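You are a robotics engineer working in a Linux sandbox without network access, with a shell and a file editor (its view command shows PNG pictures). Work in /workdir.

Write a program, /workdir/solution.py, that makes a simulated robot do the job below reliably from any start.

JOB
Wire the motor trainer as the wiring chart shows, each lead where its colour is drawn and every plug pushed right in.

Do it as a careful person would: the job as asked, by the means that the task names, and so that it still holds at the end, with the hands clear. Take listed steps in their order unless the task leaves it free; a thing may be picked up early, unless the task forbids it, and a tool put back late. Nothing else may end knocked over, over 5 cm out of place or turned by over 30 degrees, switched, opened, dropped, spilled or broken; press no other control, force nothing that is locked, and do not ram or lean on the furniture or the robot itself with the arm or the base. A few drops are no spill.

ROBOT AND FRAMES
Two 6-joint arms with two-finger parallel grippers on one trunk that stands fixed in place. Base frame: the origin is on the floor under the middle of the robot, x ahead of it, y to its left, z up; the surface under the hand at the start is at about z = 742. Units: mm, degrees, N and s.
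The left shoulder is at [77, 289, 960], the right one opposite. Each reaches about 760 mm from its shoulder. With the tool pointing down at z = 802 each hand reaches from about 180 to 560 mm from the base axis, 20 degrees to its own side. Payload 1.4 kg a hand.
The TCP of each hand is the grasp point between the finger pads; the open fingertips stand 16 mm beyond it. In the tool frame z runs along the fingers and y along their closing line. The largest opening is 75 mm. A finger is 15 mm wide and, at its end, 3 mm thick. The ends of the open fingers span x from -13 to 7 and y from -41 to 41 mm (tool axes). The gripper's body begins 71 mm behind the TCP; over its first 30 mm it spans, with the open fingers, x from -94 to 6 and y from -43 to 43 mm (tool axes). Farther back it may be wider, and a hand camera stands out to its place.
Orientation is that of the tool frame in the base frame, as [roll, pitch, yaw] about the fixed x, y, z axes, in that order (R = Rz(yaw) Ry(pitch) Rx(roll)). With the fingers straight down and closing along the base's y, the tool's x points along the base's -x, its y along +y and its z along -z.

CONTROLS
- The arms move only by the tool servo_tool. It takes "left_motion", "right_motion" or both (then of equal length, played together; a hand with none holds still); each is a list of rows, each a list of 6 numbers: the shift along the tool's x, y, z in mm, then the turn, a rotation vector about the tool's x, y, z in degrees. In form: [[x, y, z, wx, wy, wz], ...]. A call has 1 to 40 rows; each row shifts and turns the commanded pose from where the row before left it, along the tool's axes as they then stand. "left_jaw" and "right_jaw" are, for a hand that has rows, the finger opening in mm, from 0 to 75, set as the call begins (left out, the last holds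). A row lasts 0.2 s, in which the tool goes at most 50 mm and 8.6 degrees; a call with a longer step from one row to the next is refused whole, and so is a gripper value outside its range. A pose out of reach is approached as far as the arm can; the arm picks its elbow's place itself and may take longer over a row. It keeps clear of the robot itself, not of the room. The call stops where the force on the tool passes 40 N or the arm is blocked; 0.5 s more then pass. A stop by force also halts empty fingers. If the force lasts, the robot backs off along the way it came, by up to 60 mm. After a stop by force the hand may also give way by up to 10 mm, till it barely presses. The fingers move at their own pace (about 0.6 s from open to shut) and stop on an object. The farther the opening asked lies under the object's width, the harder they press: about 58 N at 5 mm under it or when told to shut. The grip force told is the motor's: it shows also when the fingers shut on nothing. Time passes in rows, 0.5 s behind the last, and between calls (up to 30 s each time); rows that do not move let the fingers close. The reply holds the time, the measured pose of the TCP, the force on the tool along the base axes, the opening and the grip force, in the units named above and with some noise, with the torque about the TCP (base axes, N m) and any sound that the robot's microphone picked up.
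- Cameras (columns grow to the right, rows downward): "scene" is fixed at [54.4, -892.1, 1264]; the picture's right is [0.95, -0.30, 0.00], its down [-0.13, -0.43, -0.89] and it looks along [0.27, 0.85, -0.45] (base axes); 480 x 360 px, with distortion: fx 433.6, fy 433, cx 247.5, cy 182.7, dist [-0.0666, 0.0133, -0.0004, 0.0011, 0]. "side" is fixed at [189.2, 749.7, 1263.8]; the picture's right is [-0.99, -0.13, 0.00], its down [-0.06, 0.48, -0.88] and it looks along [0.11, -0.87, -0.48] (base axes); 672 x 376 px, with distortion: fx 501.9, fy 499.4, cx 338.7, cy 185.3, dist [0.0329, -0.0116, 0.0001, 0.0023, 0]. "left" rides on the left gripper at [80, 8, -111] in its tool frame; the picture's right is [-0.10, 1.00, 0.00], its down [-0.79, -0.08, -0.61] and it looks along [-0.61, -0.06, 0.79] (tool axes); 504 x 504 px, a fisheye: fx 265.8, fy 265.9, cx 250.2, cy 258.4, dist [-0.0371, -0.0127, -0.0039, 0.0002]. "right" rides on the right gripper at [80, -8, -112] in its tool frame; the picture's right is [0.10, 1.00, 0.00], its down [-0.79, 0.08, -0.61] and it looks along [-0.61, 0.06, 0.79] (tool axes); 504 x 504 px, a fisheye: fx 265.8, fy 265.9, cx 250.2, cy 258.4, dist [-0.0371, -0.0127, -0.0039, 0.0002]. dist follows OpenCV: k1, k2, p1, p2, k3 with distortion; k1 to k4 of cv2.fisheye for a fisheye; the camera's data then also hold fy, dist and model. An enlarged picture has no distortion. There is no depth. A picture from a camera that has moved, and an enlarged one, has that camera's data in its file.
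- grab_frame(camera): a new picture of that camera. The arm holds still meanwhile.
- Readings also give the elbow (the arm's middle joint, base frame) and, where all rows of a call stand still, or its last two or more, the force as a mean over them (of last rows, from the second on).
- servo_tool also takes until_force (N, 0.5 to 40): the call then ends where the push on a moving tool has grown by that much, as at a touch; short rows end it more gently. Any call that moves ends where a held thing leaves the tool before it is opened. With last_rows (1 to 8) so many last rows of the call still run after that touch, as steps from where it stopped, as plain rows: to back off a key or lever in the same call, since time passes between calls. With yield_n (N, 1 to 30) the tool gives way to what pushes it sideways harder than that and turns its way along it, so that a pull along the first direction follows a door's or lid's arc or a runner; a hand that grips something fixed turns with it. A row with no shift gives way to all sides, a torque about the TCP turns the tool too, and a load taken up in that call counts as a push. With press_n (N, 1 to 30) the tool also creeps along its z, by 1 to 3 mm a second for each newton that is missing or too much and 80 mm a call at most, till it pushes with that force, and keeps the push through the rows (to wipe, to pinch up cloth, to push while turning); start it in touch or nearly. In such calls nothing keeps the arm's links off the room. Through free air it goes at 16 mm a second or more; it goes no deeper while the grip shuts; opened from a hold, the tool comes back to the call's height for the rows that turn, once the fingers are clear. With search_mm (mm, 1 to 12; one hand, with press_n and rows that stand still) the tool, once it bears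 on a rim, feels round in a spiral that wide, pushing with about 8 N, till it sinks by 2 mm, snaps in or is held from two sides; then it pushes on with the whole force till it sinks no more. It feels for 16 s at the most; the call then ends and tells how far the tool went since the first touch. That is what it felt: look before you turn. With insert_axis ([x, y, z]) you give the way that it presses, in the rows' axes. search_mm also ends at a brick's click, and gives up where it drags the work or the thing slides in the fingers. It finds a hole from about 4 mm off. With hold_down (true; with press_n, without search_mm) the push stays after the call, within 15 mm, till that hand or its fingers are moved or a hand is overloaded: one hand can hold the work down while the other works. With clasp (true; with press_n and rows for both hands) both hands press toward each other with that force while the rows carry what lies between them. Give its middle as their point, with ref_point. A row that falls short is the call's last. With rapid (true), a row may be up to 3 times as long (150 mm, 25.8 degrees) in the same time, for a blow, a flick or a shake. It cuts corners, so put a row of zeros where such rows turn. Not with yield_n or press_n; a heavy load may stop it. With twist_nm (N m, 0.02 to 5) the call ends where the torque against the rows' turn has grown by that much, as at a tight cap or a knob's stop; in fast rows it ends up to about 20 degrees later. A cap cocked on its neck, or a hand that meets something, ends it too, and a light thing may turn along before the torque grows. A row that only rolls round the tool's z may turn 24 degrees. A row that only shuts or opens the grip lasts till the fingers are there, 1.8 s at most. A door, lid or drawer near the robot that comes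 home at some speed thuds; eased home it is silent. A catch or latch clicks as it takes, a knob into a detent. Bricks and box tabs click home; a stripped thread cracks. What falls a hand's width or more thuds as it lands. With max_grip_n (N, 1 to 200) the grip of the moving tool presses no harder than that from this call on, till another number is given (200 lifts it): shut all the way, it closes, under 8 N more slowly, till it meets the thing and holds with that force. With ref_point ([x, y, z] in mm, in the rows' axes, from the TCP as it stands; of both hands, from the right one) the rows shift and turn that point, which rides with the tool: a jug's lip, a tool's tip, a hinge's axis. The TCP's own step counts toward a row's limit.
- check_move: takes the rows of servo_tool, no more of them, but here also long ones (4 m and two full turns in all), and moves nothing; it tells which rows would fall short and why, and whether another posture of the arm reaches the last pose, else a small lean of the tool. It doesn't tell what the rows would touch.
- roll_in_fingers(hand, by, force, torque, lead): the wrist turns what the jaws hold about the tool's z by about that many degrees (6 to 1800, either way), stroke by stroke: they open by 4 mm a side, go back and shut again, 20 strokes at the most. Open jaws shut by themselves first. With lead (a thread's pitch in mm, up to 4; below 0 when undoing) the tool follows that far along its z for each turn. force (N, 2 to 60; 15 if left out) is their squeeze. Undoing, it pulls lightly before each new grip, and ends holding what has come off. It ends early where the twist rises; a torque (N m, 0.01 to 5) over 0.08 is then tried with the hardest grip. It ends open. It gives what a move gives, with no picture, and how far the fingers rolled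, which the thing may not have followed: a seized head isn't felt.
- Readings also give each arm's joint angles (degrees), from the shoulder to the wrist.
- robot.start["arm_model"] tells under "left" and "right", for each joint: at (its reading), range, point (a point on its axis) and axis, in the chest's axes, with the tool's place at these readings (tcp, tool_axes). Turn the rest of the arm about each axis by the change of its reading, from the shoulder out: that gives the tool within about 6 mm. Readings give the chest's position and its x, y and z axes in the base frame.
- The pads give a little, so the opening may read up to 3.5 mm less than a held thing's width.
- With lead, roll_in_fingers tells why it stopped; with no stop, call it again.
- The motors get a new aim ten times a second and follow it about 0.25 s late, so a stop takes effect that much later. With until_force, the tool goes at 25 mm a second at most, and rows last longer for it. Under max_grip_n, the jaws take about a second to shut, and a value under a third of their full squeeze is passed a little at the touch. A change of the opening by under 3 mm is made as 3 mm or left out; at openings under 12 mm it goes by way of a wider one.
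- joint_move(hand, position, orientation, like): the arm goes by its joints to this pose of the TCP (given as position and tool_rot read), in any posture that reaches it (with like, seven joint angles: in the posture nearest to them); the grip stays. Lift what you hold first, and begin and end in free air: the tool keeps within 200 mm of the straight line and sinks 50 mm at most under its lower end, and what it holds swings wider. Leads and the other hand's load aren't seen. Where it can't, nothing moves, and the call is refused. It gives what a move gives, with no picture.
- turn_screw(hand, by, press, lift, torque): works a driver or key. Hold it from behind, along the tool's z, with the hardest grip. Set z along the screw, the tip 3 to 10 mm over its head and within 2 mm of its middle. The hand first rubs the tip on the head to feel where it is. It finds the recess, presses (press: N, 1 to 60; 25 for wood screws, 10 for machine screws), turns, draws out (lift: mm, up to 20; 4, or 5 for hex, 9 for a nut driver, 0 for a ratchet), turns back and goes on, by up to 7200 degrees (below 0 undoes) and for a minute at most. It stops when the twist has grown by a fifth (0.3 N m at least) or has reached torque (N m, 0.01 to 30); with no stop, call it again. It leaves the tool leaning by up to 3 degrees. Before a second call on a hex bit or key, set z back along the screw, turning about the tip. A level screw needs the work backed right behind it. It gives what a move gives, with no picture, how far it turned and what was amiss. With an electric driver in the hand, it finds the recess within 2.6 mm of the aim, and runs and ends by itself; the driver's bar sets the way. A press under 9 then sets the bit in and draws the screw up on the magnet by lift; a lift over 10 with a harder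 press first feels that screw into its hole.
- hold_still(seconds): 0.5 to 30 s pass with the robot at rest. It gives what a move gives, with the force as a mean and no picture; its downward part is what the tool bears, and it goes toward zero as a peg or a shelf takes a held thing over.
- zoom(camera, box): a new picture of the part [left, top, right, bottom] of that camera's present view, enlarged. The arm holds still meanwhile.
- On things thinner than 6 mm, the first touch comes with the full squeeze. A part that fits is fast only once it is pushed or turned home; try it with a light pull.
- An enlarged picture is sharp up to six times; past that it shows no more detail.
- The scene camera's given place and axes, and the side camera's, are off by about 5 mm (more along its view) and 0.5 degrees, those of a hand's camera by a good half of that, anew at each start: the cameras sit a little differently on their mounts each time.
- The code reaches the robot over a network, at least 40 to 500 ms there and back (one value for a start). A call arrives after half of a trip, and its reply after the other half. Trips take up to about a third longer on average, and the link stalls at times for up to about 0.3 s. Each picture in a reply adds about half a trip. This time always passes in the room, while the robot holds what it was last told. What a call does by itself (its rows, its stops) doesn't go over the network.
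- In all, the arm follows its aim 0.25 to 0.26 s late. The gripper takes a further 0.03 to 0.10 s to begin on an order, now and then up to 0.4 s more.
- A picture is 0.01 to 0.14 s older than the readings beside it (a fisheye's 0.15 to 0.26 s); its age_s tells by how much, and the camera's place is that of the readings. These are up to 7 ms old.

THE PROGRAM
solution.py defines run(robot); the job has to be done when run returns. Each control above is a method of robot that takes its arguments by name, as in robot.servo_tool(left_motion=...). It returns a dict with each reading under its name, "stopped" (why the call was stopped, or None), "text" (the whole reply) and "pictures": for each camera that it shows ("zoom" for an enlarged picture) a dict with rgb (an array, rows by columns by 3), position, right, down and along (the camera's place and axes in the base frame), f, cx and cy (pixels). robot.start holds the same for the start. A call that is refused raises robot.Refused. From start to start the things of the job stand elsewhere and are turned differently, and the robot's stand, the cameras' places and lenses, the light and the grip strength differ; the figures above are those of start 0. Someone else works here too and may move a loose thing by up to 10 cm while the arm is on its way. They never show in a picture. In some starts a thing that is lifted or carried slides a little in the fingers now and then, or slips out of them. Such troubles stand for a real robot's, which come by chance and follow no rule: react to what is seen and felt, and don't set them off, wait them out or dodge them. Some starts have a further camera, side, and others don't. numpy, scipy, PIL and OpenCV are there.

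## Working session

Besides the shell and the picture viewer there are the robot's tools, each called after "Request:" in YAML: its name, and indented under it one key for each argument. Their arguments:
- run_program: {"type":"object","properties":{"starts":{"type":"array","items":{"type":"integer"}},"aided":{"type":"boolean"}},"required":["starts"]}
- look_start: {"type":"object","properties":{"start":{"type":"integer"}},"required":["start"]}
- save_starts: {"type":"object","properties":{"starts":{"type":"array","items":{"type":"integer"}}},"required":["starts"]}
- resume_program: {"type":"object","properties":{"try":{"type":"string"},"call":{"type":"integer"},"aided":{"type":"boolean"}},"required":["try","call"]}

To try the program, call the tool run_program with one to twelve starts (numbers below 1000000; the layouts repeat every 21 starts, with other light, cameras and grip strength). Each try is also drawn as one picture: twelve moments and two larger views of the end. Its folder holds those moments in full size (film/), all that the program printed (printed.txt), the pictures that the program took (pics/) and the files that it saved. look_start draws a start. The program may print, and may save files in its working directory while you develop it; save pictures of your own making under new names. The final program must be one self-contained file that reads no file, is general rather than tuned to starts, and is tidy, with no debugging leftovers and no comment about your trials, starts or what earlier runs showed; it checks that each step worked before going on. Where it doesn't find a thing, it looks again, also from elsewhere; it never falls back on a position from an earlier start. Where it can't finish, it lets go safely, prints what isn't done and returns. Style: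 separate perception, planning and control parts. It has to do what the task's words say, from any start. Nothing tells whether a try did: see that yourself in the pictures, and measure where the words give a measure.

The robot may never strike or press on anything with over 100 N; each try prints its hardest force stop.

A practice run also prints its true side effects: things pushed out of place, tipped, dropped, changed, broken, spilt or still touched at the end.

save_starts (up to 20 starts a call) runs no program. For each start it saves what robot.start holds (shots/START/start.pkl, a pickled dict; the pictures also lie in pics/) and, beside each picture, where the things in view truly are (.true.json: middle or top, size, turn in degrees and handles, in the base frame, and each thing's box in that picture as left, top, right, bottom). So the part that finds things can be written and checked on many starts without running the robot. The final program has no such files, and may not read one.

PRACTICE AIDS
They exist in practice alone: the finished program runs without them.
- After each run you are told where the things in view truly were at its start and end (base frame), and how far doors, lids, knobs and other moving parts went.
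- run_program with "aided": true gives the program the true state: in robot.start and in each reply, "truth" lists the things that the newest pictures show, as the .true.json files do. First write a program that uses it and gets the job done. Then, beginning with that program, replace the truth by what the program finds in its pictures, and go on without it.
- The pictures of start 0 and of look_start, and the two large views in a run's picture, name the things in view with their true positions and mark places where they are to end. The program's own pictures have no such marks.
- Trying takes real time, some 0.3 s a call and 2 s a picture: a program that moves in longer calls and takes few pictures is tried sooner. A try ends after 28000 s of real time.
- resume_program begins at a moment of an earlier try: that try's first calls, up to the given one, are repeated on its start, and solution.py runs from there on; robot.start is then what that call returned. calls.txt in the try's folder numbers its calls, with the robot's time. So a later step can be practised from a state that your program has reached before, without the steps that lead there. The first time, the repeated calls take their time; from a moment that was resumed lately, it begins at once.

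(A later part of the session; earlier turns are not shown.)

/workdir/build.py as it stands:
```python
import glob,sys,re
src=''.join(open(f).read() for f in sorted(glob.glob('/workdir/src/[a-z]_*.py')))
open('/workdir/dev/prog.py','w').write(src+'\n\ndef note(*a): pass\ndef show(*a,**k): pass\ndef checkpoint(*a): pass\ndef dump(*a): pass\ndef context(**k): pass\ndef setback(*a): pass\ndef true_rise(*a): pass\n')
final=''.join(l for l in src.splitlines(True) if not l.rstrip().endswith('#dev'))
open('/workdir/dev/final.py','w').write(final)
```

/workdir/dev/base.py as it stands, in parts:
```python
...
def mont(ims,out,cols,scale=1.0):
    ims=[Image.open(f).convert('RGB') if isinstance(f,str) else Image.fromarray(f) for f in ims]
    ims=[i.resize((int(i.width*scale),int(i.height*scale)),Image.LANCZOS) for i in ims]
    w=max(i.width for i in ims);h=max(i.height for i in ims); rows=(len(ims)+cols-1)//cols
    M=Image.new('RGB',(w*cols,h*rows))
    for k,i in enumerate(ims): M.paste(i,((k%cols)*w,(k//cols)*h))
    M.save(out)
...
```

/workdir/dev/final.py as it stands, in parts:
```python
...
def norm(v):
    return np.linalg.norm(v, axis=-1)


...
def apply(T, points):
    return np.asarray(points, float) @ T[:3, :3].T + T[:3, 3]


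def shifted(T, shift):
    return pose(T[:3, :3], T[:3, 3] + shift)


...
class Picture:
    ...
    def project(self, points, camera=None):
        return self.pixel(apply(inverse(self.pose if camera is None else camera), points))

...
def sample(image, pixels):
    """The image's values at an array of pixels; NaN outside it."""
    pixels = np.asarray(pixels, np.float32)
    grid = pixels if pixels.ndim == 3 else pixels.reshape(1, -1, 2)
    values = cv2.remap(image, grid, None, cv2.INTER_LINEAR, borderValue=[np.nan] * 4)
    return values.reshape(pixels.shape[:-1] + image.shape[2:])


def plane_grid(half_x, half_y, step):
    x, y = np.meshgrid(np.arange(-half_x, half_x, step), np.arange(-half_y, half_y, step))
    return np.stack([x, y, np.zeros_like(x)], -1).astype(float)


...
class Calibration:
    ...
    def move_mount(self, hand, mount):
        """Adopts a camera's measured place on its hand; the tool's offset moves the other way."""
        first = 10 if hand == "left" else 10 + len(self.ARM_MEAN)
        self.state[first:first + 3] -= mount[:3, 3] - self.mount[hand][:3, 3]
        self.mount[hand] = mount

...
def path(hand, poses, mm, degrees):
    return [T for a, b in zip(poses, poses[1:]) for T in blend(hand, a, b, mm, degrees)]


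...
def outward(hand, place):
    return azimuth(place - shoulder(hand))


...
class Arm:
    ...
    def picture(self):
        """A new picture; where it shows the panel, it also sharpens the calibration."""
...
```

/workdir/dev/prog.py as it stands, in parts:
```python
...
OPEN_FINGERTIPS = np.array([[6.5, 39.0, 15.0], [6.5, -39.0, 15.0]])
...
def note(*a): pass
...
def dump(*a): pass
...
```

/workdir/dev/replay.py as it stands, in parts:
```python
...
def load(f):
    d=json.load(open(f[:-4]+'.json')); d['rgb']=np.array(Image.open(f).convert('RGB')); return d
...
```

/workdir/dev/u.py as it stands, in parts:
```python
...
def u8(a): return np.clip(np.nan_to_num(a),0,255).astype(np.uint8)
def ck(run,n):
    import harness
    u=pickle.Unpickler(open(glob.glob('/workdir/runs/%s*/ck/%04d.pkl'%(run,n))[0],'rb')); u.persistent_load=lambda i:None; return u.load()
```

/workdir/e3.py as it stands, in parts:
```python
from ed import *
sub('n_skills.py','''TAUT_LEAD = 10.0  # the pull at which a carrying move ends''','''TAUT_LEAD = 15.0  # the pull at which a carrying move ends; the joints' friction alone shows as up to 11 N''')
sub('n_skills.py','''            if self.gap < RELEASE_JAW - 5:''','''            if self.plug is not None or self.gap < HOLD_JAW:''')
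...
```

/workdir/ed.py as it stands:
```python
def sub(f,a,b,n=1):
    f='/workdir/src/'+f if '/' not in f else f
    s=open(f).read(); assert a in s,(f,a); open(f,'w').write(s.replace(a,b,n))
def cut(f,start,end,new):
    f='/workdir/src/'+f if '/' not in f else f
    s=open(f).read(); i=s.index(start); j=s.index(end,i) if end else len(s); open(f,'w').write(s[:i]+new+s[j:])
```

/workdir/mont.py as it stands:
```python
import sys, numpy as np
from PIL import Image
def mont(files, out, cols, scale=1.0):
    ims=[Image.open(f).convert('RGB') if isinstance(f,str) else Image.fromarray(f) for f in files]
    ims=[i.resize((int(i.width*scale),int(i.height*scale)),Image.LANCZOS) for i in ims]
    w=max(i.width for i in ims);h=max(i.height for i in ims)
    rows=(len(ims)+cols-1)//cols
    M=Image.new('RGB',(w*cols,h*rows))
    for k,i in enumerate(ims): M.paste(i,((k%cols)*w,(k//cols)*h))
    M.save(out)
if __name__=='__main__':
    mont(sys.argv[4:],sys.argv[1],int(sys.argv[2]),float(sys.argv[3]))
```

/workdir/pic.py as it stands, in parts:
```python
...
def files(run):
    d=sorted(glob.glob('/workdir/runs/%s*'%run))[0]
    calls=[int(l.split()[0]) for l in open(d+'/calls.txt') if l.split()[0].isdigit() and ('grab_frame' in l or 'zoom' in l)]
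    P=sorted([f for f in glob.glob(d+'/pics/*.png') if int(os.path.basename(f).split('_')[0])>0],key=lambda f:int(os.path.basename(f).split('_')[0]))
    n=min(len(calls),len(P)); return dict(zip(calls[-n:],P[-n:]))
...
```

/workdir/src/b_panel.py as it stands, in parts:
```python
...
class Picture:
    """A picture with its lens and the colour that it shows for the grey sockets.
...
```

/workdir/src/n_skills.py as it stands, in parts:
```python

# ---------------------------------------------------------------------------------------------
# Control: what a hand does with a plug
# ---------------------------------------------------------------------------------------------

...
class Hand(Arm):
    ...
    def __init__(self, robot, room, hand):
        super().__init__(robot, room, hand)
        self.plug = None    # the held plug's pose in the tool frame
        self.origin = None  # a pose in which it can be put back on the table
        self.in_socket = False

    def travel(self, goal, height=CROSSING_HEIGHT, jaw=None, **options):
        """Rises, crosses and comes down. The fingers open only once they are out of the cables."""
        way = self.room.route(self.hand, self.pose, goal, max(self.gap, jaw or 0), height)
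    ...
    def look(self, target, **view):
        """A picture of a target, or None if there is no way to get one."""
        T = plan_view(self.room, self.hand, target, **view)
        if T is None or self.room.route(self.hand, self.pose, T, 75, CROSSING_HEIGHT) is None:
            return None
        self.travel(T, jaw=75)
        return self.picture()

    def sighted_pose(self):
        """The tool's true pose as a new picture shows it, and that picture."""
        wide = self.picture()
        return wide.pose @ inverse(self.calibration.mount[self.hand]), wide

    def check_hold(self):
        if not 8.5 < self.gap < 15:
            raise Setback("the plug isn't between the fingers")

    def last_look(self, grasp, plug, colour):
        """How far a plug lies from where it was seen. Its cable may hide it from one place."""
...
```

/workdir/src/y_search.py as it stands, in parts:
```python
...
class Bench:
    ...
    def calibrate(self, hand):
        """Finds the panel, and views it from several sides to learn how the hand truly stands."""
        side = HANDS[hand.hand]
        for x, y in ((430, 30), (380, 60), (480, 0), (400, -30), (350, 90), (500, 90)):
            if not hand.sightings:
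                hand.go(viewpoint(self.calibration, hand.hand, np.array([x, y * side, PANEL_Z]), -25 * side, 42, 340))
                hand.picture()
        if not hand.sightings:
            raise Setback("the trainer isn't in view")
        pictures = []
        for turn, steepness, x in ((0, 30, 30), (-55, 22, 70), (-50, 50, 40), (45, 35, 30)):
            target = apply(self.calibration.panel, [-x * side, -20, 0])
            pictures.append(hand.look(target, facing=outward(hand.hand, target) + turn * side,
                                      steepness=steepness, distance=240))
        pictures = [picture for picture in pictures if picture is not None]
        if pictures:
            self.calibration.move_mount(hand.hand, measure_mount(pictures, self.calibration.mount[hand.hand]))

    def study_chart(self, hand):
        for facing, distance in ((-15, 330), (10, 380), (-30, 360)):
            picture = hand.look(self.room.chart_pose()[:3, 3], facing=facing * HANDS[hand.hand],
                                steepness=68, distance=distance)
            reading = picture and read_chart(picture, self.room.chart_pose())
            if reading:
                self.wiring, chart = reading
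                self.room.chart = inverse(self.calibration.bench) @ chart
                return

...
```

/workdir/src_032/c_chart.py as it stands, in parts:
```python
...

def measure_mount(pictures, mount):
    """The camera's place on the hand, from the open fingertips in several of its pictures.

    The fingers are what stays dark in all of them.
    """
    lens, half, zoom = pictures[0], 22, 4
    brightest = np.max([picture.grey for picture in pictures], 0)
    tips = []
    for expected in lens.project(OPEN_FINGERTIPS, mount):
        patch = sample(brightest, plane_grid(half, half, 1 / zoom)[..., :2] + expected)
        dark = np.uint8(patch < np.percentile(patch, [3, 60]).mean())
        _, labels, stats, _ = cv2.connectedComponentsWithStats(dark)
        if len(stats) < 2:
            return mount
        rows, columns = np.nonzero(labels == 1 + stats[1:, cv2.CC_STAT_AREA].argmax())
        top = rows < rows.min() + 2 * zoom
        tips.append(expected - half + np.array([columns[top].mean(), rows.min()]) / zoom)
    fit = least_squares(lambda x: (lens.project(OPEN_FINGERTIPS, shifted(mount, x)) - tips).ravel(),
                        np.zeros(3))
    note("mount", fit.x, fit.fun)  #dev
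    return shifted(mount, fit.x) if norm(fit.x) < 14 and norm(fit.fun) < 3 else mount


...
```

```bash
cd /workdir && cat dev/pic.py dev/u.py; ls -t dev/*.py | head -5; grep -h "mount" runs/041_*/log.txt | cut -c1-120; sed -n '/^class Picture/,/^def /p' src/a_geometry.py; sed -n '/def move_mount/,/def /p' src/b_panel.py
```

```text
import sys,pickle,glob,json,os
sys.path.insert(0,'/workdir/dev'); sys.path.insert(0,'/workdir')
from prog import *
import prog
from mont import mont
from PIL import Image
np.set_printoptions(precision=2,suppress=True,linewidth=170)
def loadD(f):
    c,D=pickle.load(open(f,'rb'))
    for p in D.values(): p.rgb=p.rgb.astype(np.float32)
    return c,D
def u8(a): return np.clip(np.nan_to_num(a),0,255).astype(np.uint8)
def ck(run,n):
    import harness
    u=pickle.Unpickler(open(glob.glob('/workdir/runs/%s*/ck/%04d.pkl'%(run,n))[0],'rb')); u.persistent_load=lambda i:None; return u.load()
dev/t79.py
dev/prog041.py
dev/final.py
dev/prog.py
dev/t78.py
  12 mount [ 0.8 -1.3 -6.4] [ 0.   0.6 -0.1 -0.6]
  25 mount [-2.2 -1.9  3.9] [-0.  0.  0. -0.]
  12 mount [-8.8  1.1  9.5] [-0.3 -6.1  0.7  6.3]
  25 mount [ 3.9  3.9 -2. ] [-0.   0.2  0.  -0.2]
  12 mount [ 3.1  4.3 -2.8] [ 0.   0.2 -0.  -0.2]
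  25 mount [ 1.5  0.3 -1.1] [ 0.  -0.1 -0.   0.1]
  12 mount [-4.2 -1.2 -0.6] [-0.  -0.2  0.   0.2]
  25 mount [-3.7  2.6 -0. ] [ 0.  -0.1 -0.   0.1]
  12 mount [ 1.9 -1.2 -0.7] [-0.  -0.2  0.   0.2]
  25 mount [ 5.4  0.6 -1.9] [-0.   0.2  0.  -0.2]
  12 mount [0.4 1.4 1.5] [-0.  -0.6  0.1  0.6]
  25 mount [-5.8  3.1  7.2] [-0.4  3.3  0.2 -3.2]
  12 mount [0.4 2.5 2.2] [-0.  -0.1  0.   0.1]
  25 mount [ 0.1  2.5 -0.1] [ 0.  -0.1 -0.   0.1]
  12 mount [-4.  -1.9 -0. ] [-0.  -0.2  0.   0.2]
  25 mount [0.9 1.4 0.3] [-0.  0.  0. -0.]
  12 mount [ 0.8  0.3 -2.4] [-0.  -0.4  0.   0.4]
  25 mount [0.8 1.3 2.8] [ 0.  -0.1 -0.   0.1]
  12 mount [ 2.7 -0.7  0.1] [ 0.   0.3 -0.  -0.3]
  25 mount [ 4.6 -0.9 -1.7] [-0.   0.3  0.  -0.3]
  12 mount [-4.5  1.6  3.9] [-0.  -0.2  0.   0.2]
  25 mount [0.5 2.2 3.1] [ 0. -0. -0.  0.]
  12 mount [0.3 2.1 1. ] [ 0.   0.4 -0.  -0.4]
  25 mount [ 3.9  1.3 -6.6] [-0.   0.2  0.  -0.2]
    def move_mount(self, hand, mount):
        """Adopts a camera's measured place on its hand; the tool's offset moves the other way."""
        first = 10 if hand == "left" else 10 + len(self.ARM_MEAN)
        self.state[first:first + 3] -= mount[:3, 3] - self.mount[hand][:3, 3]
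        self.mount[hand] = mount

    def camera(self, hand, picture):cat: dev/pic.py: No such file or directory
```

```bash
cd /workdir && cat pic.py; grep -n "class Picture" src/*.py; sed -n '/^class Picture/,/^def /p' src/*.py | head -90; cat dev/t78.py; ls runs/041_start164/pics | head -20; cat runs/041_start164/pics/*012*json | head -50
```

```text
import sys,glob,os
from mont import mont
def files(run):
    d=sorted(glob.glob('/workdir/runs/%s*'%run))[0]
    calls=[int(l.split()[0]) for l in open(d+'/calls.txt') if l.split()[0].isdigit() and ('grab_frame' in l or 'zoom' in l)]
    P=sorted([f for f in glob.glob(d+'/pics/*.png') if int(os.path.basename(f).split('_')[0])>0],key=lambda f:int(os.path.basename(f).split('_')[0]))
    n=min(len(calls),len(P)); return dict(zip(calls[-n:],P[-n:]))
if __name__=='__main__':
    F=files(sys.argv[1]); from PIL import Image; import numpy as np
    ims=[]
    for c in sys.argv[4:]:
        k=max(x for x in F if x<=int(c)); im=Image.open(F[k]).convert('RGB'); s=int(sys.argv[3]); ims.append(np.array(im.resize((s,s*im.height//im.width),Image.LANCZOS)))
    mont(ims,'/workdir/v/a.png',int(sys.argv[2]))
src/b_panel.py:7:class Picture:
class Picture:
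    """A picture with its lens and the colour that it shows for the grey sockets.

    read is the camera's pose as the robot reads it, pose as it is calibrated; fixed tells
    whether the panel was made out in the picture.
    """

    def __init__(self, data, neutral=(160.0, 160.0, 160.0)):
        self.rgb, self.neutral = np.asarray(data["rgb"], np.float32), np.array(neutral)
        u, _, v = np.linalg.svd(np.array([data["right"], data["down"], data["along"]]).T)
        self.read = self.pose = pose(u @ v, data["position"])
        self.focal = np.array([data["f"], data.get("fy", data["f"])])
        self.centre = np.array([data["cx"], data["cy"]]) - 0.5
        self.fisheye = data["dist"] if data.get("model") == "fisheye" else None
        self.fixed = False

    def in_frame(self, frame):
        """The same picture, posed in another frame."""
        other = copy.copy(self)
        other.pose = inverse(frame) @ self.pose
        return other

    def _stretch(self, angle):
        return np.polyval([*self.fisheye[3::-1], 1.0], angle * angle)

    def pixel(self, points):
        """Where points given in the camera's own frame appear."""
        if self.fisheye is None:
            flat = points[..., :2] / np.maximum(points[..., 2:], 1e-3)
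        else:
            angle = np.minimum(np.arctan2(norm(points[..., :2]), points[..., 2]), 1.3)
            flat = unit(points[..., :2]) * (angle * self._stretch(angle))[..., None]
        return flat * self.focal + self.centre

    def project(self, points, camera=None):
        return self.pixel(apply(inverse(self.pose if camera is None else camera), points))

    def shows(self, pixels):
        inside = ((pixels > 2) & (pixels < np.array(self.rgb.shape[1::-1]) - 3)).all(-1)
        if self.fisheye is not None:
            inside &= norm((pixels - self.centre) / self.focal) < 1.0
        return inside

    @property
    def grey(self):
        return self.rgb[..., 1:].mean(-1)


def sample(image, pixels):
from u import *
ims=[]
for f in sorted(glob.glob('/workdir/runs/039*/fits/d*_cable.pkl')):
    d=pickle.load(open(f,'rb')); p=d['pic']; im=cv2.resize(p.rgb,None,fx=2,fy=2,interpolation=cv2.INTER_CUBIC)
    for s in d['a'][0]: cv2.circle(im,tuple(np.int32(p.project(s[:3,3]-2*UP)*2+0.5)),2,(255,0,255),-1)
    ims.append(im[:600,150:900])
mont(ims,'/workdir/v/a.png',2)
000_left.json
000_left.png
000_right.json
000_right.png
000_scene.json
000_scene.png
000_side.json
000_side.png
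005_left.json
005_left.png
008_left.json
008_left.png
010_left.json
010_left.png
013_left.json
013_left.png
016_left.json
016_left.png
018_left.json
018_left.pngcat: 'runs/041_start164/pics/*012*json': No such file or directory
```

```bash
cd /workdir && cat > dev/t80.py <<'E'
from u import *
from pic import files
import re
def hands():
    out=[]
    for d in sorted(glob.glob('/workdir/runs/03[6-9]_start*')+glob.glob('/workdir/runs/04*_start*')):
        if not os.path.exists(d+'/log.txt'): continue
        ms=[(int(l.split()[0]),l) for l in open(d+'/log.txt') if re.match(r'\s*\d+ mount',l)]
        if len(ms)<2: continue
        F=files(os.path.basename(d))
        for (n,l),hand in zip(ms[:2],('left','right')):
            ks=[k for k in sorted(F) if hand in os.path.basename(F[k]) and k<=n][-4:]
            pics=[]
            for k in ks:
                j=json.load(open(F[k][:-4]+'.json')); j['rgb']=np.array(Image.open(F[k]).convert('RGB')); pics.append(Picture(j))
            st=json.load(open(d+'/pics/000_%s.json'%hand))
            out.append((os.path.basename(d),hand,pics,l))
    return out
if __name__=='__main__':
    H=hands(); print(len(H))
    c=ck('041_start164',int(sorted(os.listdir('/workdir/runs/041_start164/ck'))[0][:4]))
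    print(type(c), [k for k in (c if isinstance(c,dict) else [])])
    pickle.dump(H,open('/tmp/H.pkl','wb'))
E
cd dev && python3 t80.py; sed -n '/^class Calibration/,/def update/p' ../src/b_panel.py; cat ../runs/041_start164/pics/005_left.json | tr -d ' \n'
```

```text
82
<class 'prog.Job'> []
class Calibration:
    """Estimates where the panel lies and how the hands truly stand, from views of the panel.

    Each arm has offsets of its joints, a sag of four joints under its weight, and offsets of
    its tool and its shoulder. A Kalman filter follows these and the panel's place and turn.
    """

    ARM_MEAN = np.r_[np.zeros(6), 0.07, 0.02, 0.45, 0.8, np.zeros(12)]
    ARM_SPREAD = np.r_[[2] * 6, 0.04, 0.06, 0.2, 0.35, [4] * 3, [0.7] * 3, [4] * 3, [0.7] * 3]
    LINK_WEIGHTS = np.array([1.3, 1.0, 0.7, 0.9]) * 9.81e-3
    PANEL_SHIFT = np.array([60.0, 60.0, 15.0])  # how far the loose trainer may be moved
    MODEL_NOISE = np.diag([0.7] * 3 + [0.15] * 3) ** 2

    def __init__(self, start):
        self.read_mount = {hand: inverse(read_pose(start, hand)) @ Picture(start["pictures"][hand]).read
                           for hand in HANDS}
        self.mount = dict(self.read_mount)
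        self.state = np.r_[self.ARM_MEAN, self.ARM_MEAN, 420.0, 0.0, 0.0]
        self.covariance = np.diag(np.r_[self.ARM_SPREAD, self.ARM_SPREAD, 200, 200, 20] ** 2)
        self.unmoved = np.eye(4)  # the panel's first place in its present frame

    @staticmethod
    def _panel(state):
        return pose(rot_z(state[-1] - 90), [state[-3], state[-2], PANEL_Z])

    @property
    def panel(self):
        return self._panel(self.state)

    @property
    def bench(self):
        """A frame that is fixed to the table: the panel's, before the trainer was ever moved."""
        return self.panel @ self.unmoved

    def _true(self, hand, read, state):
        size = len(self.ARM_MEAN)
        errors = state[:size] if hand == "left" else state[size:2 * size]
        q = joints_for(hand, read)
        tool, points, axes = chain(hand, q)
        middles = np.array([points[1:3].mean(0), points[2:4].mean(0), points[4],
                            points[4] + 70 * tool[:3, 2]])
        bend = errors[:6].copy()
        for j in range(1, 5):
            lever = self.LINK_WEIGHTS[j - 1:] @ (middles[j - 1:] - points[j])
            bend[j] += errors[5 + j] * (lever[0] * axes[j, 1] - lever[1] * axes[j, 0])
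        base = pose(np.eye(3), points[0])
        return (base @ step_pose(errors[16:]) @ inverse(base) @ forward(hand, q + bend)
                @ inverse(tool) @ read @ step_pose(errors[10:16]))

    def true(self, hand, read):
        """Where the tool truly is at a read pose."""
        return self._true(hand, read, self.state)

    def reading_for(self, hand, true):
        """What has to be read for the tool to be at a true pose."""
        read = true
        for _ in range(4):
            read = read @ inverse(self.true(hand, read)) @ true
        return read

    def move_mount(self, hand, mount):
        """Adopts a camera's measured place on its hand; the tool's offset moves the other way."""
        first = 10 if hand == "left" else 10 + len(self.ARM_MEAN)
        self.state[first:first + 3] -= mount[:3, 3] - self.mount[hand][:3, 3]
        self.mount[hand] = mount

    def camera(self, hand, picture):
        return self.true(hand, picture.read @ inverse(self.read_mount[hand])) @ self.mount[hand]

    def update(self, hand, picture, over_panel, spread):
{"position":[224.4,126.8,1045.8],"right":[0.4949,0.8675,0.05],"down":[0.2968,-0.2229,0.9286],"along":[0.8167,-0.4447,-0.3677],"f":265.8,"cx":250.2,"cy":258.4,"fy":265.9,"dist":[-0.0371,-0.0127,-0.0039,0.0002],"model":"fisheye","age_s":0.229}
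```

```bash
cd /workdir/dev && cat > t81.py <<'E'
from u import *
H=pickle.load(open('/tmp/H.pkl','rb')); out=[]
M={}
for run,hand,pics,l in H:
    if run not in M:
        fs=sorted(os.listdir('/workdir/runs/%s/ck'%run)) if os.path.isdir('/workdir/runs/%s/ck'%run) else []
        try: M[run]=ck(run,int(fs[0][:4])).calibration.read_mount if fs else None
        except Exception as e: M[run]=None; print(run,e)
    if M[run] and len(pics)==4: out.append((run,hand,pics,M[run][hand],l))
pickle.dump(out,open('/tmp/H2.pkl','wb')); print(len(out))
ims=[]
for run,hand,pics,mount,l in out:
    r=[float(x) for x in l.split('] [')[1].strip()[:-1].split()]
    if norm(np.array(r))>1.2:
        print(run,hand,l.strip())
        for im in (np.max([p.grey for p in pics],0),np.max([p.rgb.max(-1) for p in pics],0)):
            ims.append(cv2.resize(np.dstack([u8(im*1.3)]*3)[200:290,150:360],None,fx=2.2,fy=2.2,interpolation=cv2.INTER_CUBIC))
mont(ims,'/workdir/v/a.png',4)
E
python3 t81.py
```

```text
76
036_start127 left 12 mount [ 0.5  2.7 -2.7] [-0.1 -2.   0.2  2.1]
036_start130 left 12 mount [  8.3  -3.7 -10.8] [-0.1 -1.6  0.2  1.6]
036_start131 right 25 mount [-12.2   6.8  14.5] [  1.2 -10.1  -0.4  10.1]
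036_start133 left 12 mount [  4.8  -0.3 -11.6] [-0.4 -6.6  0.7  6.8]
038_start148 left 12 mount [-0.6 -0.1 -1.2] [-0.2 -2.7  0.3  2.8]
038_start150 left 14 mount [ 3.4  1.9 -4.5] [ 0.1  1.9 -0.2 -1.9]
038_start152 right 29 mount [-11.4   7.   14. ] [  1.3 -11.7  -0.5  11.6]
038_start154 left 12 mount [ 3.1 -1.4 -5.8] [-0.3 -4.7  0.5  4.7]
041_start160 left 12 mount [-8.8  1.1  9.5] [-0.3 -6.1  0.7  6.3]
041_start164 right 25 mount [-5.8  3.1  7.2] [-0.4  3.3  0.2 -3.2]
```

View /workdir/v/a.png

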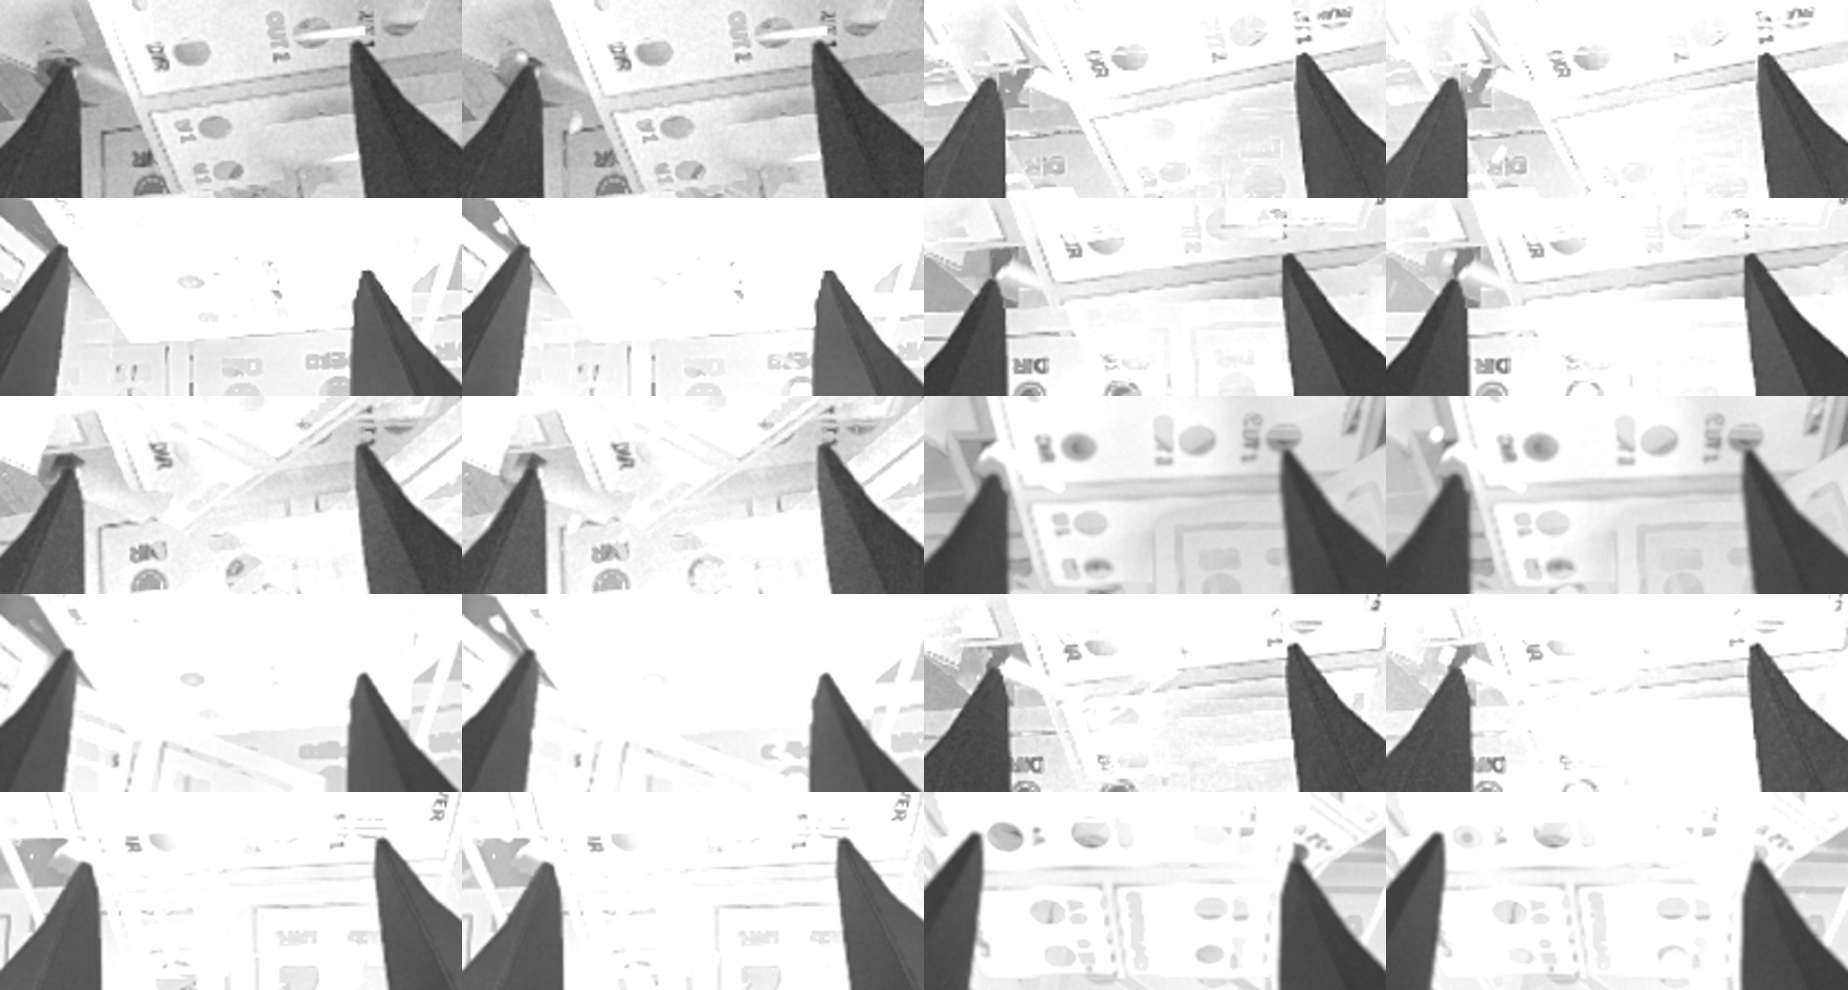

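```bash
cd /workdir/dev && cat > t82.py <<'E'
from u import *
from pic import files
H=pickle.load(open('/tmp/H2.pkl','rb'))
def mm(pictures,mount,mode):
    lens, half, zoom = pictures[0], 22, 4
    brightest = np.max([picture.grey if mode==0 else picture.rgb.max(-1) for picture in pictures], 0)
    tips = []
    for expected in lens.project(OPEN_FINGERTIPS, mount):
        patch = sample(brightest, plane_grid(half, half, 1 / zoom)[..., :2] + expected)
        dark = np.uint8(patch < np.percentile(patch, [3, 60]).mean())
        _, labels, stats, _ = cv2.connectedComponentsWithStats(dark)
        rows, columns = np.nonzero(labels == 1 + stats[1:, cv2.CC_STAT_AREA].argmax())
        top = rows < rows.min() + 2 * zoom
        tips.append(expected - half + np.array([columns[top].mean(), rows.min()]) / zoom)
    fit = least_squares(lambda x: (lens.project(OPEN_FINGERTIPS, shifted(mount, x)) - tips).ravel(), np.zeros(3))
    return fit.x,norm(fit.fun)
R=[]
for run,hand,pics,mount,l in H:
    F=files(run); n=int(l.split()[0])
    ks=[k for k in sorted(F) if hand in os.path.basename(F[k]) and k<=n+ (3 if hand=='left' else 0)]
    allp=[]
    for k in ks:
        j=json.load(open(F[k][:-4]+'.json')); j['rgb']=np.array(Image.open(F[k]).convert('RGB')); allp.append(Picture(j))
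    a,b,c=mm(pics,mount,0),mm(pics,mount,1),mm(allp,mount,1)
    R.append((a[1],b[1],c[1],*(c[0]-a[0])))
    if max(a[1],b[1],c[1])>1 or norm(c[0]-a[0])>1: print(run,hand,len(allp),a[0],round(a[1],1),b[0],round(b[1],1),c[0],round(c[1],1))
R=np.array(R); print(np.percentile(R[:,:3],[50,90,100],axis=0)); print(np.median(R[:,3:],0))
E
python3 t82.py
```

```text
036_start126 left 6 [ 0.38 -0.01  1.54] 1.0 [ 0.39 -0.01  1.52] 1.0 [0.38 0.13 1.51] 1.0
036_start127 left 6 [ 0.54  2.73 -2.72] 2.9 [ 2.86  1.86 -6.57] 2.6 [ 3.17  3.38 -5.17] 0.3
036_start130 left 6 [  8.26  -3.69 -10.82] 2.3 [  8.37  -3.7  -10.85] 2.1 [-0.92  0.64  5.69] 0.6
036_start131 left 6 [ 3.74  0.35 -0.48] 0.5 [ 3.77  0.34 -0.52] 0.5 [3.25 0.61 0.67] 0.0
036_start131 right 5 [-12.25   6.83  14.47] 14.4 [-12.22   6.81  14.41] 14.4 [-0.53  2.15  3.52] 1.6
036_start133 left 6 [  4.85  -0.26 -11.55] 9.5 [  5.32  -0.43 -12.33] 9.5 [ 3.26  1.82 -1.06] 0.3
036_start133 right 5 [-3.83 -0.46  7.59] 0.5 [-2.35  0.16  5.25] 0.3 [-2.34  0.16  5.23] 0.3
036_start134 right 5 [-0.15 -0.34  1.57] 0.8 [ 0.47 -0.09  0.58] 0.7 [ 0.46 -0.08  0.61] 0.7
036_start139 right 5 [ 3.44  2.39 -6.29] 0.5 [ 1.38  3.44 -2.64] 0.4 [ 1.34  3.5  -2.42] 0.2
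038_start147 left 6 [ 4.24 -1.67 -4.77] 0.8 [ 0.17 -0.03  1.62] 0.3 [0.09 0.02 1.61] 0.1
038_start148 left 6 [-0.6  -0.13 -1.16] 3.9 [-0.04 -0.3  -2.08] 3.8 [ 3.73  0.96 -3.4 ] 0.3
038_start150 left 7 [ 3.4   1.87 -4.53] 2.7 [ 3.62  1.77 -4.88] 2.7 [ 4.1   1.05 -2.72] 0.8
038_start151 left 6 [ 3.52 -2.37 -5.34] 0.1 [ 3.64 -2.44 -5.53] 0.0 [ 1.66 -1.63 -2.51] 0.1
038_start152 right 5 [-11.43   7.02  14.02] 16.5 [-11.55   7.06  14.1 ] 16.7 [ 4.79  0.66 -1.02] 0.2
038_start154 left 6 [ 3.09 -1.4  -5.82] 6.7 [ 3.65 -1.66 -6.87] 6.8 [ 2.91 -0.29 -0.25] 0.0
041_start159 left 6 [ 0.77 -1.32 -6.42] 0.9 [ 0.86 -1.35 -6.56] 0.9 [-0.78  0.33 -3.09] 0.5
041_start160 left 6 [-8.8   1.14  9.49] 8.8 [ 2.03 -2.51 -2.71] 0.0 [ 2.1  -2.64 -2.81] 0.0
041_start164 right 5 [-5.82  3.14  7.21] 4.7 [-3.9   3.39  6.98] 0.4 [-3.9   3.39  6.98] 0.4
041_start166 left 6 [-3.96 -1.87 -0.03] 0.3 [-3.09 -2.23 -1.37] 0.0 [-3.13 -2.22 -1.43] 0.2
041_start177 right 5 [0.47 2.24 3.1 ] 0.1 [0.46 2.23 3.12] 0.0 [1.32 1.77 1.92] 0.2
[[ 0.34  0.34  0.28]
 [ 2.8   1.58  0.68]
 [16.55 16.72  1.58]]
[ 0.03  0.01 -0.  ]
```

```bash
cd /workdir && cat > /tmp/e1.py <<'E'
from ed import *
cut('c_chart.py','def measure_mount','\n\n# ------','''def measure_mount(pictures, mount):
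    """The camera's place on the hand, or None, from the open fingertips in several of its pictures.

    The fingers are what stays dark in all of them.
    """
    lens, half, zoom = pictures[0], 22, 4
    brightest = np.max([picture.rgb for picture in pictures], (0, 3))
    tips = []
    for expected in lens.project(OPEN_FINGERTIPS, mount):
        patch = sample(brightest, plane_grid(half, half, 1 / zoom)[..., :2] + expected)
        dark = np.uint8(patch < np.percentile(patch, [3, 60]).mean())
        _, labels, stats, _ = cv2.connectedComponentsWithStats(dark)
        if len(stats) < 2:
            return None
        rows, columns = np.nonzero(labels == 1 + stats[1:, cv2.CC_STAT_AREA].argmax())
        top = rows < rows.min() + 2 * zoom
        tips.append(expected - half + np.array([columns[top].mean(), rows.min()]) / zoom)
    fit = least_squares(lambda x: (lens.project(OPEN_FINGERTIPS, shifted(mount, x)) - tips).ravel(),
                        np.zeros(3))
    note("mount", fit.x, fit.fun)  #dev
    return shifted(mount, fit.x) if norm(fit.x) < 15 and norm(fit.fun) < 2.5 else None
''')
sub('n_skills.py','''        self.travel(T, jaw=75)
        return self.picture()
''','''        self.travel(T, jaw=75)
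        return self.view()

    def view(self):
        """A picture with open fingers. The first few of these also tell where the camera sits."""
        picture = self.picture()
        if len(self.views) < 9:
            self.views.append(picture)
            mount = measure_mount(self.views, self.calibration.read_mount[self.hand])
            if mount is not None and len(self.views) > 4:
                self.calibration.move_mount(self.hand, mount)
        return picture
''')
sub('n_skills.py','''        self.in_socket = False

    def travel''','''        self.in_socket = False
        self.views = []

    def travel''')
sub('y_search.py','''                hand.picture()
''','''                hand.view()
''')
cut('y_search.py','        pictures = []\n        for turn','    def study_chart','''        for turn, steepness, x in ((0, 30, 30), (-55, 22, 70), (-50, 50, 40), (45, 35, 30)):
            target = apply(self.calibration.panel, [-x * side, -20, 0])
            hand.look(target, facing=outward(hand.hand, target) + turn * side, steepness=steepness, distance=240)

''')
E
PYTHONPATH=/workdir python3 /tmp/e1.py; sed -n 28,40p src/c_chart.py; ./lg 041_start163 285 330 | cut -c1-200; grep -E "^ *(29[4-9]|30[0-9]) " runs/041_start163/calls.txt | cut -c1-260
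```

```text
                        np.zeros(3))
    note("mount", fit.x, fit.fun)  #dev
    return shifted(mount, fit.x) if norm(fit.x) < 15 and norm(fit.fun) < 2.5 else None


# ---------------------------------------------------------------------------------------------
# Perception: colours and the chart
# ---------------------------------------------------------------------------------------------

CHART_INKS = {"red": (0.81, 0.24, 0.23), "black": (0.23, 0.23, 0.24), "yellow": (0.97, 0.86, 0.22),
              "green": (0.26, 0.64, 0.33), "blue": (0.25, 0.43, 0.85), "orange": (0.97, 0.54, 0.22)}
CHART_SCALE = 1.27
CHART_TURN = rot_z(-90) @ rot_x(78)
 285 desc 2.5 [1.6 5.5 3.8]
 286 desc 0 [0.2 4.3 0.9]
 287 desc -3.5 [0.6 3.5 4. ]
 289 tip [0. 2.9 -5.4] [0.8 0.1 4.8] [0. 1. 2. -1. -1. -1.] None
 290 tip [-0.3 3.1 -11.4] [0.4 -1.1 9.8] [0. 3. 3. -1. -1. -1.] None
 290 lean [0. 0. -1.]
 291 tip [-1.3 2.9 -13.6] [-0.7 1.9 17. ] [0. 5. 4. -1. -1. -1.] None
 292 tip [-0.7 3.5 -14.4] [1.4 -0.8 18.5] [0. 6. 4. -1. -1. -1.] None
 293 tip [-0.1 4.9 -18.4] [-1.1 1.9 16.5] [0. 5. 4. -1. -1. -1.] snap
 299 rise 6 black -0.46 0.82 1.0
 299 SEATED black 6 snap True rise -0.46 True []
 299 == plug yellow t=509 {0: 'red', 4: 'red', 1: 'black', 6: 'black'}
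 300 STOP left stopped in row 4 (left hand): the arm was blocked (hand on something outside); the commanded pose is now the measured one [-7.5 6.1 -7. ]
 300 SETBACK the arm met something on its way
 300 == plug yellow t=511 {0: 'red', 4: 'red', 1: 'black', 6: 'black'}
 301 STOP left stopped in row 5 (left hand): the arm was blocked (hand on something outside); the commanded pose is now the measured one [-0.3 2.3 -6.2]
 301 SETBACK the arm met something on its way
 301 == plug yellow t=513 {0: 'red', 4: 'red', 1: 'black', 6: 'black'}
 302 STOP left stopped in row 5 (left hand): the arm was blocked; the commanded pose is now the measured one [-8. 6.5 -8.8]
 302 SETBACK the arm met something on its way
 302 == plug yellow t=515 {0: 'red', 4: 'red', 1: 'black', 6: 'black'}
 303 STOP left stopped in row 5 (left hand): the arm was blocked; the commanded pose is now the measured one [-2.4 3.5 -10.8]
 303 SETBACK the arm met something on its way
 303 == plug yellow t=517 {0: 'red', 4: 'red', 1: 'black', 6: 'black'}
 304 STOP left stopped in row 5 (left hand): the arm was blocked; the commanded pose is now the measured one [-7.7 6.5 -7.8]
 304 SETBACK the arm met something on its way
 304 == plug yellow t=519 {0: 'red', 4: 'red', 1: 'black', 6: 'black'}
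 305 HEARD pop
 307 scan green []
 307 scan blue [(0.59, ([351., 125.]), -120)]
 307 scan orange []
 307 scan yellow [(1.25, ([544., 197.]), -98), (1.22, ([502., 203.]), -98)]
 308 pitches [(3, 0.92, 0.45), (5, 0.91, 0.23), (20, 0.8, 0.27), (31, 0.61, 0.27), (41, 0.47, 0.29), (65, 0.39, 0.0), (-2, 0.9, 0.02), (8, 0.84, 0.0), (22, 0.75, 0.0), (37, 0.75, 0.01), (46,
 309 pitches [(3, 0.92, 0.11), (5, 0.92, 0.03), (20, 0.79, 0.08), (31, 0.62, 0.26), (43, 0.45, 0.33), (51, 0.42, 0.0), (-2, 0.89, 0.0), (7, 0.83, 0.0), (23, 0.72, 0.0), (39, 0.72, 0.01), (50
 309 fits yellow [(([543., 199., 752.]), -97, 3, 0.92), (([501., 207., 753.]), -98, 5, 0.92)]
 309 grasp left [542.5 199.4 751.8] jaw 31.01 swing -45.46 cost 2.19 facing -89.9
 312 hover [2.5 1.4 -1.4 1.6 -2.7 0. ] 0.9 1.0
 313 desc 8 [3.1 -2.3 20.1]
 314 desc 3 [1.3 0.4 3.7]
 315 desc -2 [0.3 -0.9 5.2]
 316 down [-0.2 0.7 0.7] [0.1 0.2 2.7]
 318 shut [0.2 -0.5 -0.4] 11.0 56.8
 319 == picked yellow t=544 {0: 'red', 4: 'red', 1: 'black', 6: 'black'}
 319 PIVOT -45.46 to 20 [-180.1 -30. 41. ]
 322 loose 11.8 6.4
 323 push 1.5 lag -7.93 [-6.9 2.6 -10.5 -0.9 -2. 1.2] [-1.2 0.9 -0.4]
 324 push 0.07 lag -0.46 [-2.1 1.1 -7.1 0.3 0.2 0.3] [1.5 -1.7 -1.1]
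 325 push 0.0 lag 0.4 [-3.3 -0.9 -6.7 0.5 0.4 0.2] [4.8 -0.8 -1.8]
 326 push 0.07 lag 0.54 [-8.4 0.6 -9.2 0.1 0. 0.7] [0. 0.2 0.6]
 330 MOVED [-11.5 21. 2.7] 1
294 496.4 s servo_tool
295 501.1 s servo_tool
296 507.2 s servo_tool
297 508.7 s servo_tool
298 508.8 s grab_frame
299 509.2 s zoom
300 511.2 s servo_tool
301 513.3 s servo_tool
302 515.1 s servo_tool
303 517.3 s servo_tool
304 519.2 s servo_tool
305 521.0 s servo_tool
306 523.7 s servo_tool
307 523.9 s grab_frame
308 525.0 s zoom
309 525.8 s zoom
```

```bash
cd /workdir && ./hp 4 470 041_start163:284 041_start163:298 041_start163:299 041_start163:307 && ./lg 041_start166 640 660 | cut -c1-200; ./lg 041_start163 276 284 | cut -c1-200
```

```text
 640 desc 0 [-0.3 0.6 2.8]
 641 desc -3.5 [-0.4 0.7 3. ]
 643 tip [-0.2 -0.5 -9.4] [-0.3 -0.4 4.8] [0. 1. 1. 0. 0. 0.] None
 644 tip [-0.4 -1.2 -15.5] [0.3 -0.5 11.5] [0. 2. 2. -0. 0. 0.] snap
 644 lean [0. 0. -1.]
 645 tip [-0.7 -1.7 -15.8] [0.3 -0.7 17.3] [0. 4. 3. -0. 0. 0.] None
 651 rise 7 orange 0.05 0.91 1.0
 651 SEATED orange 7 snap True rise 0.05 True []
 651 == review t=1251 {0: 'red', 4: 'red', 1: 'black', 6: 'black', 2: 'yellow', 8: 'yellow', 9: 'green', 3: 'green', 10: 'blue', 5: 'blue', 11: 'orange', 7: 'orange'}
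 652 HEARD pop
 655 rise 5 blue -0.04 0.9 1.0
 656 rise 7 orange 0.12 0.05 0.0
 657 rise 9 green -0.16 0.77 1.0
 658 rise 10 blue 0.39 0.91 1.0
 659 rise 11 orange 1.13 0.82 0.9
 276 desc -3.5 [1. 0.7 3.5]
 278 tip [0.9 1.3 -0.7] [4. -3.4 7.7] [-0. 1. 2. -1. -1. -1.] None
 279 MISSED [-4. 2.1 0.5]
 283 line 2.4 [1.7 1.5 0.3 0.1 0.2 -0.2]
 283 desc 8 [0.7 8.1 3.9]
 284 desc 5 [2.4 6.2 3.7]
```

View /workdir/v/a.png

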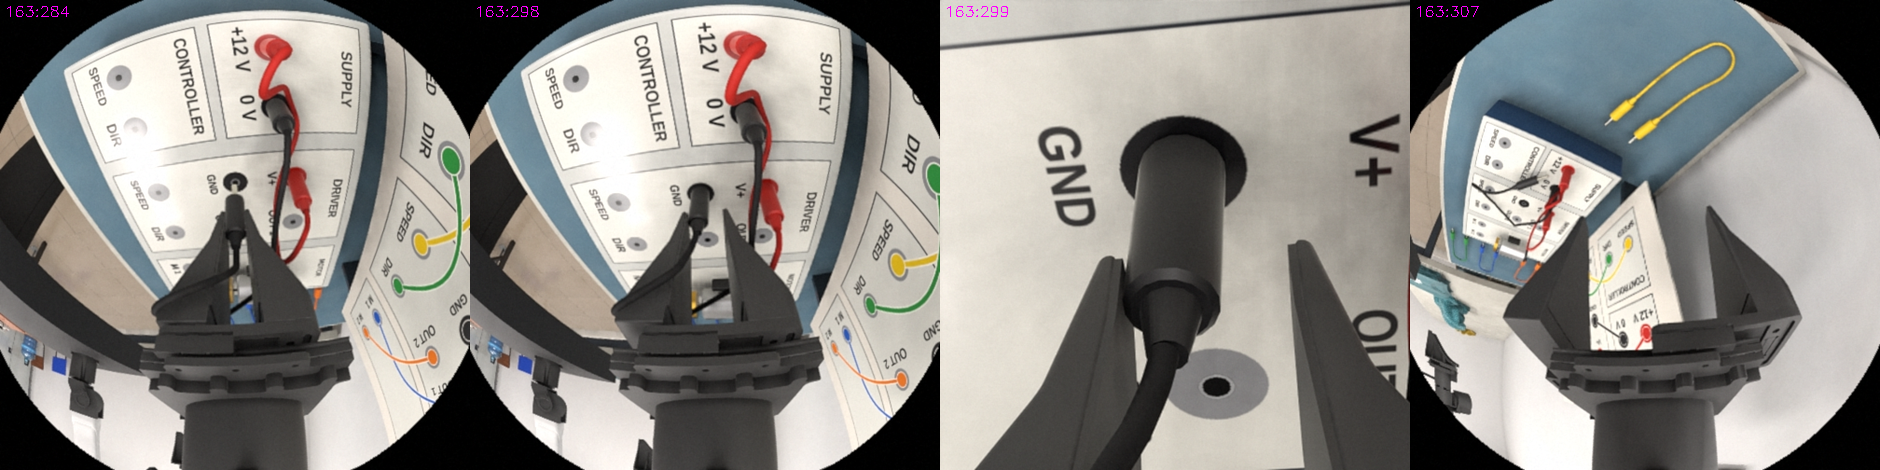

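```bash
cd /workdir && python3 build.py && cat dev/harness.py && ls runs/041_start163/ck | tr '\n' ' ' && grep -n "RELEASE_JAW\|HOLD_JAW" src/i_plans.py src/h_room.py | head -5; sed -n '/    def route/,$p' src/h_room.py
```

```text
import re,sys,pickle,json,os,traceback,time,glob
sys.path.insert(0,'/workdir/dev'); sys.path.insert(0,'/workdir')
import prog
from prog import *
from PIL import Image
np.set_printoptions(precision=1,suppress=True,linewidth=220,legacy='1.25')
class Wrap:
    def __init__(s,rb,n=0): s.rb=rb; s.n=n; s.start=rb.start; s.Refused=rb.Refused; s.last=rb.start; s.truth=None
    def __getattr__(s,k):
        def f(**kw):
            r=getattr(s.rb,k)(**kw); s.n+=1
            if 'clock' in r: s.last=r
            if r.get('truth'): s.truth=r['truth']
            for l in r.get('text','').split('\n'):
                if k not in ('grab_frame','zoom') and l.strip() and not re.match(r'(stop|clock|(left|right)[_ ](position|tool_rot|force|moment|finger|joint|elbow|mean)|chest |head pan|heard)',l): prog.note('TEXT',l[:300])
            if r.get('heard') and 'snap' not in str(r['heard']): prog.note('HEARD',r['heard'])
            return r
        return f
class Pk(pickle.Pickler):
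    def persistent_id(s,o): return 'R' if isinstance(o,Wrap) else None
def go(robot,resume=None,then=None,limit=None,setbacks=12):
    R=Wrap(robot); f=open('log.txt','w'); os.makedirs('fits',exist_ok=True); os.makedirs('ck',exist_ok=True); cnt=[0]; last={}
    def note(*a): print('%4d'%R.n,*[round(float(x),2) if isinstance(x,float) else x for x in a],file=f,flush=True)
    def show(kind,*a):
        if kind!='fit': return
        pics,plug,edges,found=a; p=pics[0]; im=np.clip(p.rgb,0,255).astype(np.uint8).copy(); pts=edges[0][0]
        for u,ok in zip(p.project(apply(plug,pts)),found): cv2.circle(im,tuple(np.int32(u*16)),14,(0,255,255) if ok else (255,0,255),-1,8,4)
        k=last[R.n]=last.get(R.n,-1)+1; Image.fromarray(im).save('fits/%04d_%d.jpg'%(R.n,k),quality=88)
        if k==0:
            q=copy.copy(p); q.rgb=p.rgb.astype(np.uint8); pickle.dump((q,plug),open('fits/%04d.pkl'%R.n,'wb'))
    ctx={}
    def dump(tag,p,*a):
        q=copy.copy(p); q.rgb=p.rgb.astype(np.uint8); c=dict(ctx); cal=c.pop('calibration',None)
        pickle.dump(dict(c,tag=tag,pic=q,a=a,panel=cal and cal.panel,truth=R.truth),open('fits/d%04d_%s.pkl'%(R.n,tag),'wb'))
    prog.dump=dump; prog.context=lambda **k:ctx.update(k)
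    class Done(Exception): pass
    def checkpoint(job,tag,*a):
        note('==',tag,*a,'t=%.0f'%R.last['clock'],dict(job.room.plugged)); Pk(open('ck/%04d.pkl'%R.n,'wb')).dump(job)
        if tag=='plug':
            cnt[0]+=1
            if limit and cnt[0]>limit: raise Done
    def setback(job,e):
        note('SETBACK',e)
        if not isinstance(e,Setback): traceback.print_exc(file=f)
        ctx['n']=ctx.get('n',0)+1
        if ctx['n']>setbacks: raise Done
    prog.setback=setback
    def true_rise(p):
        t=R.truth or []; t=t.get('things',[]) if isinstance(t,dict) else t
        return [('T',x['centre'][2]-803) for x in t if 'plug' in x.get('name','') and 'centre' in x and norm(np.array(x['centre'][:2])-p[:2])<15]
    prog.true_rise=true_rise
    prog.note,prog.show,prog.checkpoint=note,show,checkpoint; t0=time.time()
    try:
        if resume:
            u=pickle.Unpickler(open(resume,'rb')); u.persistent_load=lambda i:R; job=u.load(); R.n=int(os.path.basename(resume)[:4])
            then(job,R) if then else (job.wire(),[job.attempt(h.park) for h in job.hands.values()],note('GIVEUP',job.undone()))
        else: prog.run(R)
    except Done: pass
    except Exception: traceback.print_exc(file=f); print('ERR')
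    note('END real %.0f cpu %.0f'%(time.time()-t0,time.process_time())); f.flush()
0025.pkl 0044.pkl 0063.pkl 0079.pkl 0093.pkl 0122.pkl 0160.pkl 0175.pkl 0188.pkl 0207.pkl 0221.pkl 0237.pkl 0299.pkl 0300.pkl 0301.pkl 0302.pkl 0303.pkl 0304.pkl 0319.pkl 0339.pkl 0354.pkl 0367.pkl 0383.pkl 0402.pkl 0420.pkl 0438.pkl 0455.pkl 0472.pkl 0493.pkl 0511.pkl 0525.pkl 0544.pkl 0560.pkl 0575.pkl 0591.pkl 0607.pkl 0621.pkl 0636.pkl 0652.pkl 0667.pkl 0681.pkl 0697.pkl 0711.pkl 0725.pkl 0741.pkl 0771.pkl 0809.pkl 0823.pkl 0842.pkl 0879.pkl 0894.pkl 0910.pkl src/i_plans.py:7:GRASP_JAW, HOLD_JAW, RELEASE_JAW = 28.0, 12.0, 26.0
src/i_plans.py:144:    return all(room.clearance(hand, U, RELEASE_JAW) > 5 and room.reaches(hand, U)
src/i_plans.py:230:        room.clearance(hand, T, HOLD_JAW) > 5 and room.reaches(hand, T, 6)
src/i_plans.py:278:    return cheapest(options, lambda way: all(room.reaches(hand, T, 8) and room.clearance(hand, T, HOLD_JAW) > 20
    def route(self, hand, start, goal, jaw, height):
        """Poses that lead from start to goal, crossing at a height, or one for each end, or over it."""
        wanted = min(12.0, self.clearance(hand, start, jaw), self.clearance(hand, goal, jaw)) - 3
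        routes = []
        for higher in (0, 40, 90):
            first, last = np.broadcast_to(height, 2) + higher
            poses = [self.above(hand, start, first, jaw), self.above(hand, goal, last, jaw), goal]
            middle = hand_pose(np.array([340.0, (start[1, 3] + goal[1, 3]) / 2, max(first, last) + 20]), 0, 15)
            for way in (poses, [poses[0], middle, *poses[1:]]):
                routes.append((self.slack(hand, [start, *way], jaw), way))
                if routes[-1][0] > min(wanted, 7):
                    return way
        slack, way = max(routes, key=lambda route: route[0])
        note("  tight route", slack, wanted)  #dev
        return way if slack > min(wanted, 0) else None


def parking_pose(hand):
    return hand_pose(np.array([270.0, 420.0 * HANDS[hand], 1000.0]), 0)


def viewpoint(calibration, hand, target, facing, steepness, distance):
    """The pose from which the hand's camera sees a target clear of the fingers."""
    ahead = 12
    point = calibration.mount[hand][:3, 3] + distance * np.array([-sin(ahead), 0, cos(ahead)])
    return hand_pose(target, facing, steepness - ahead, 0, point)
```

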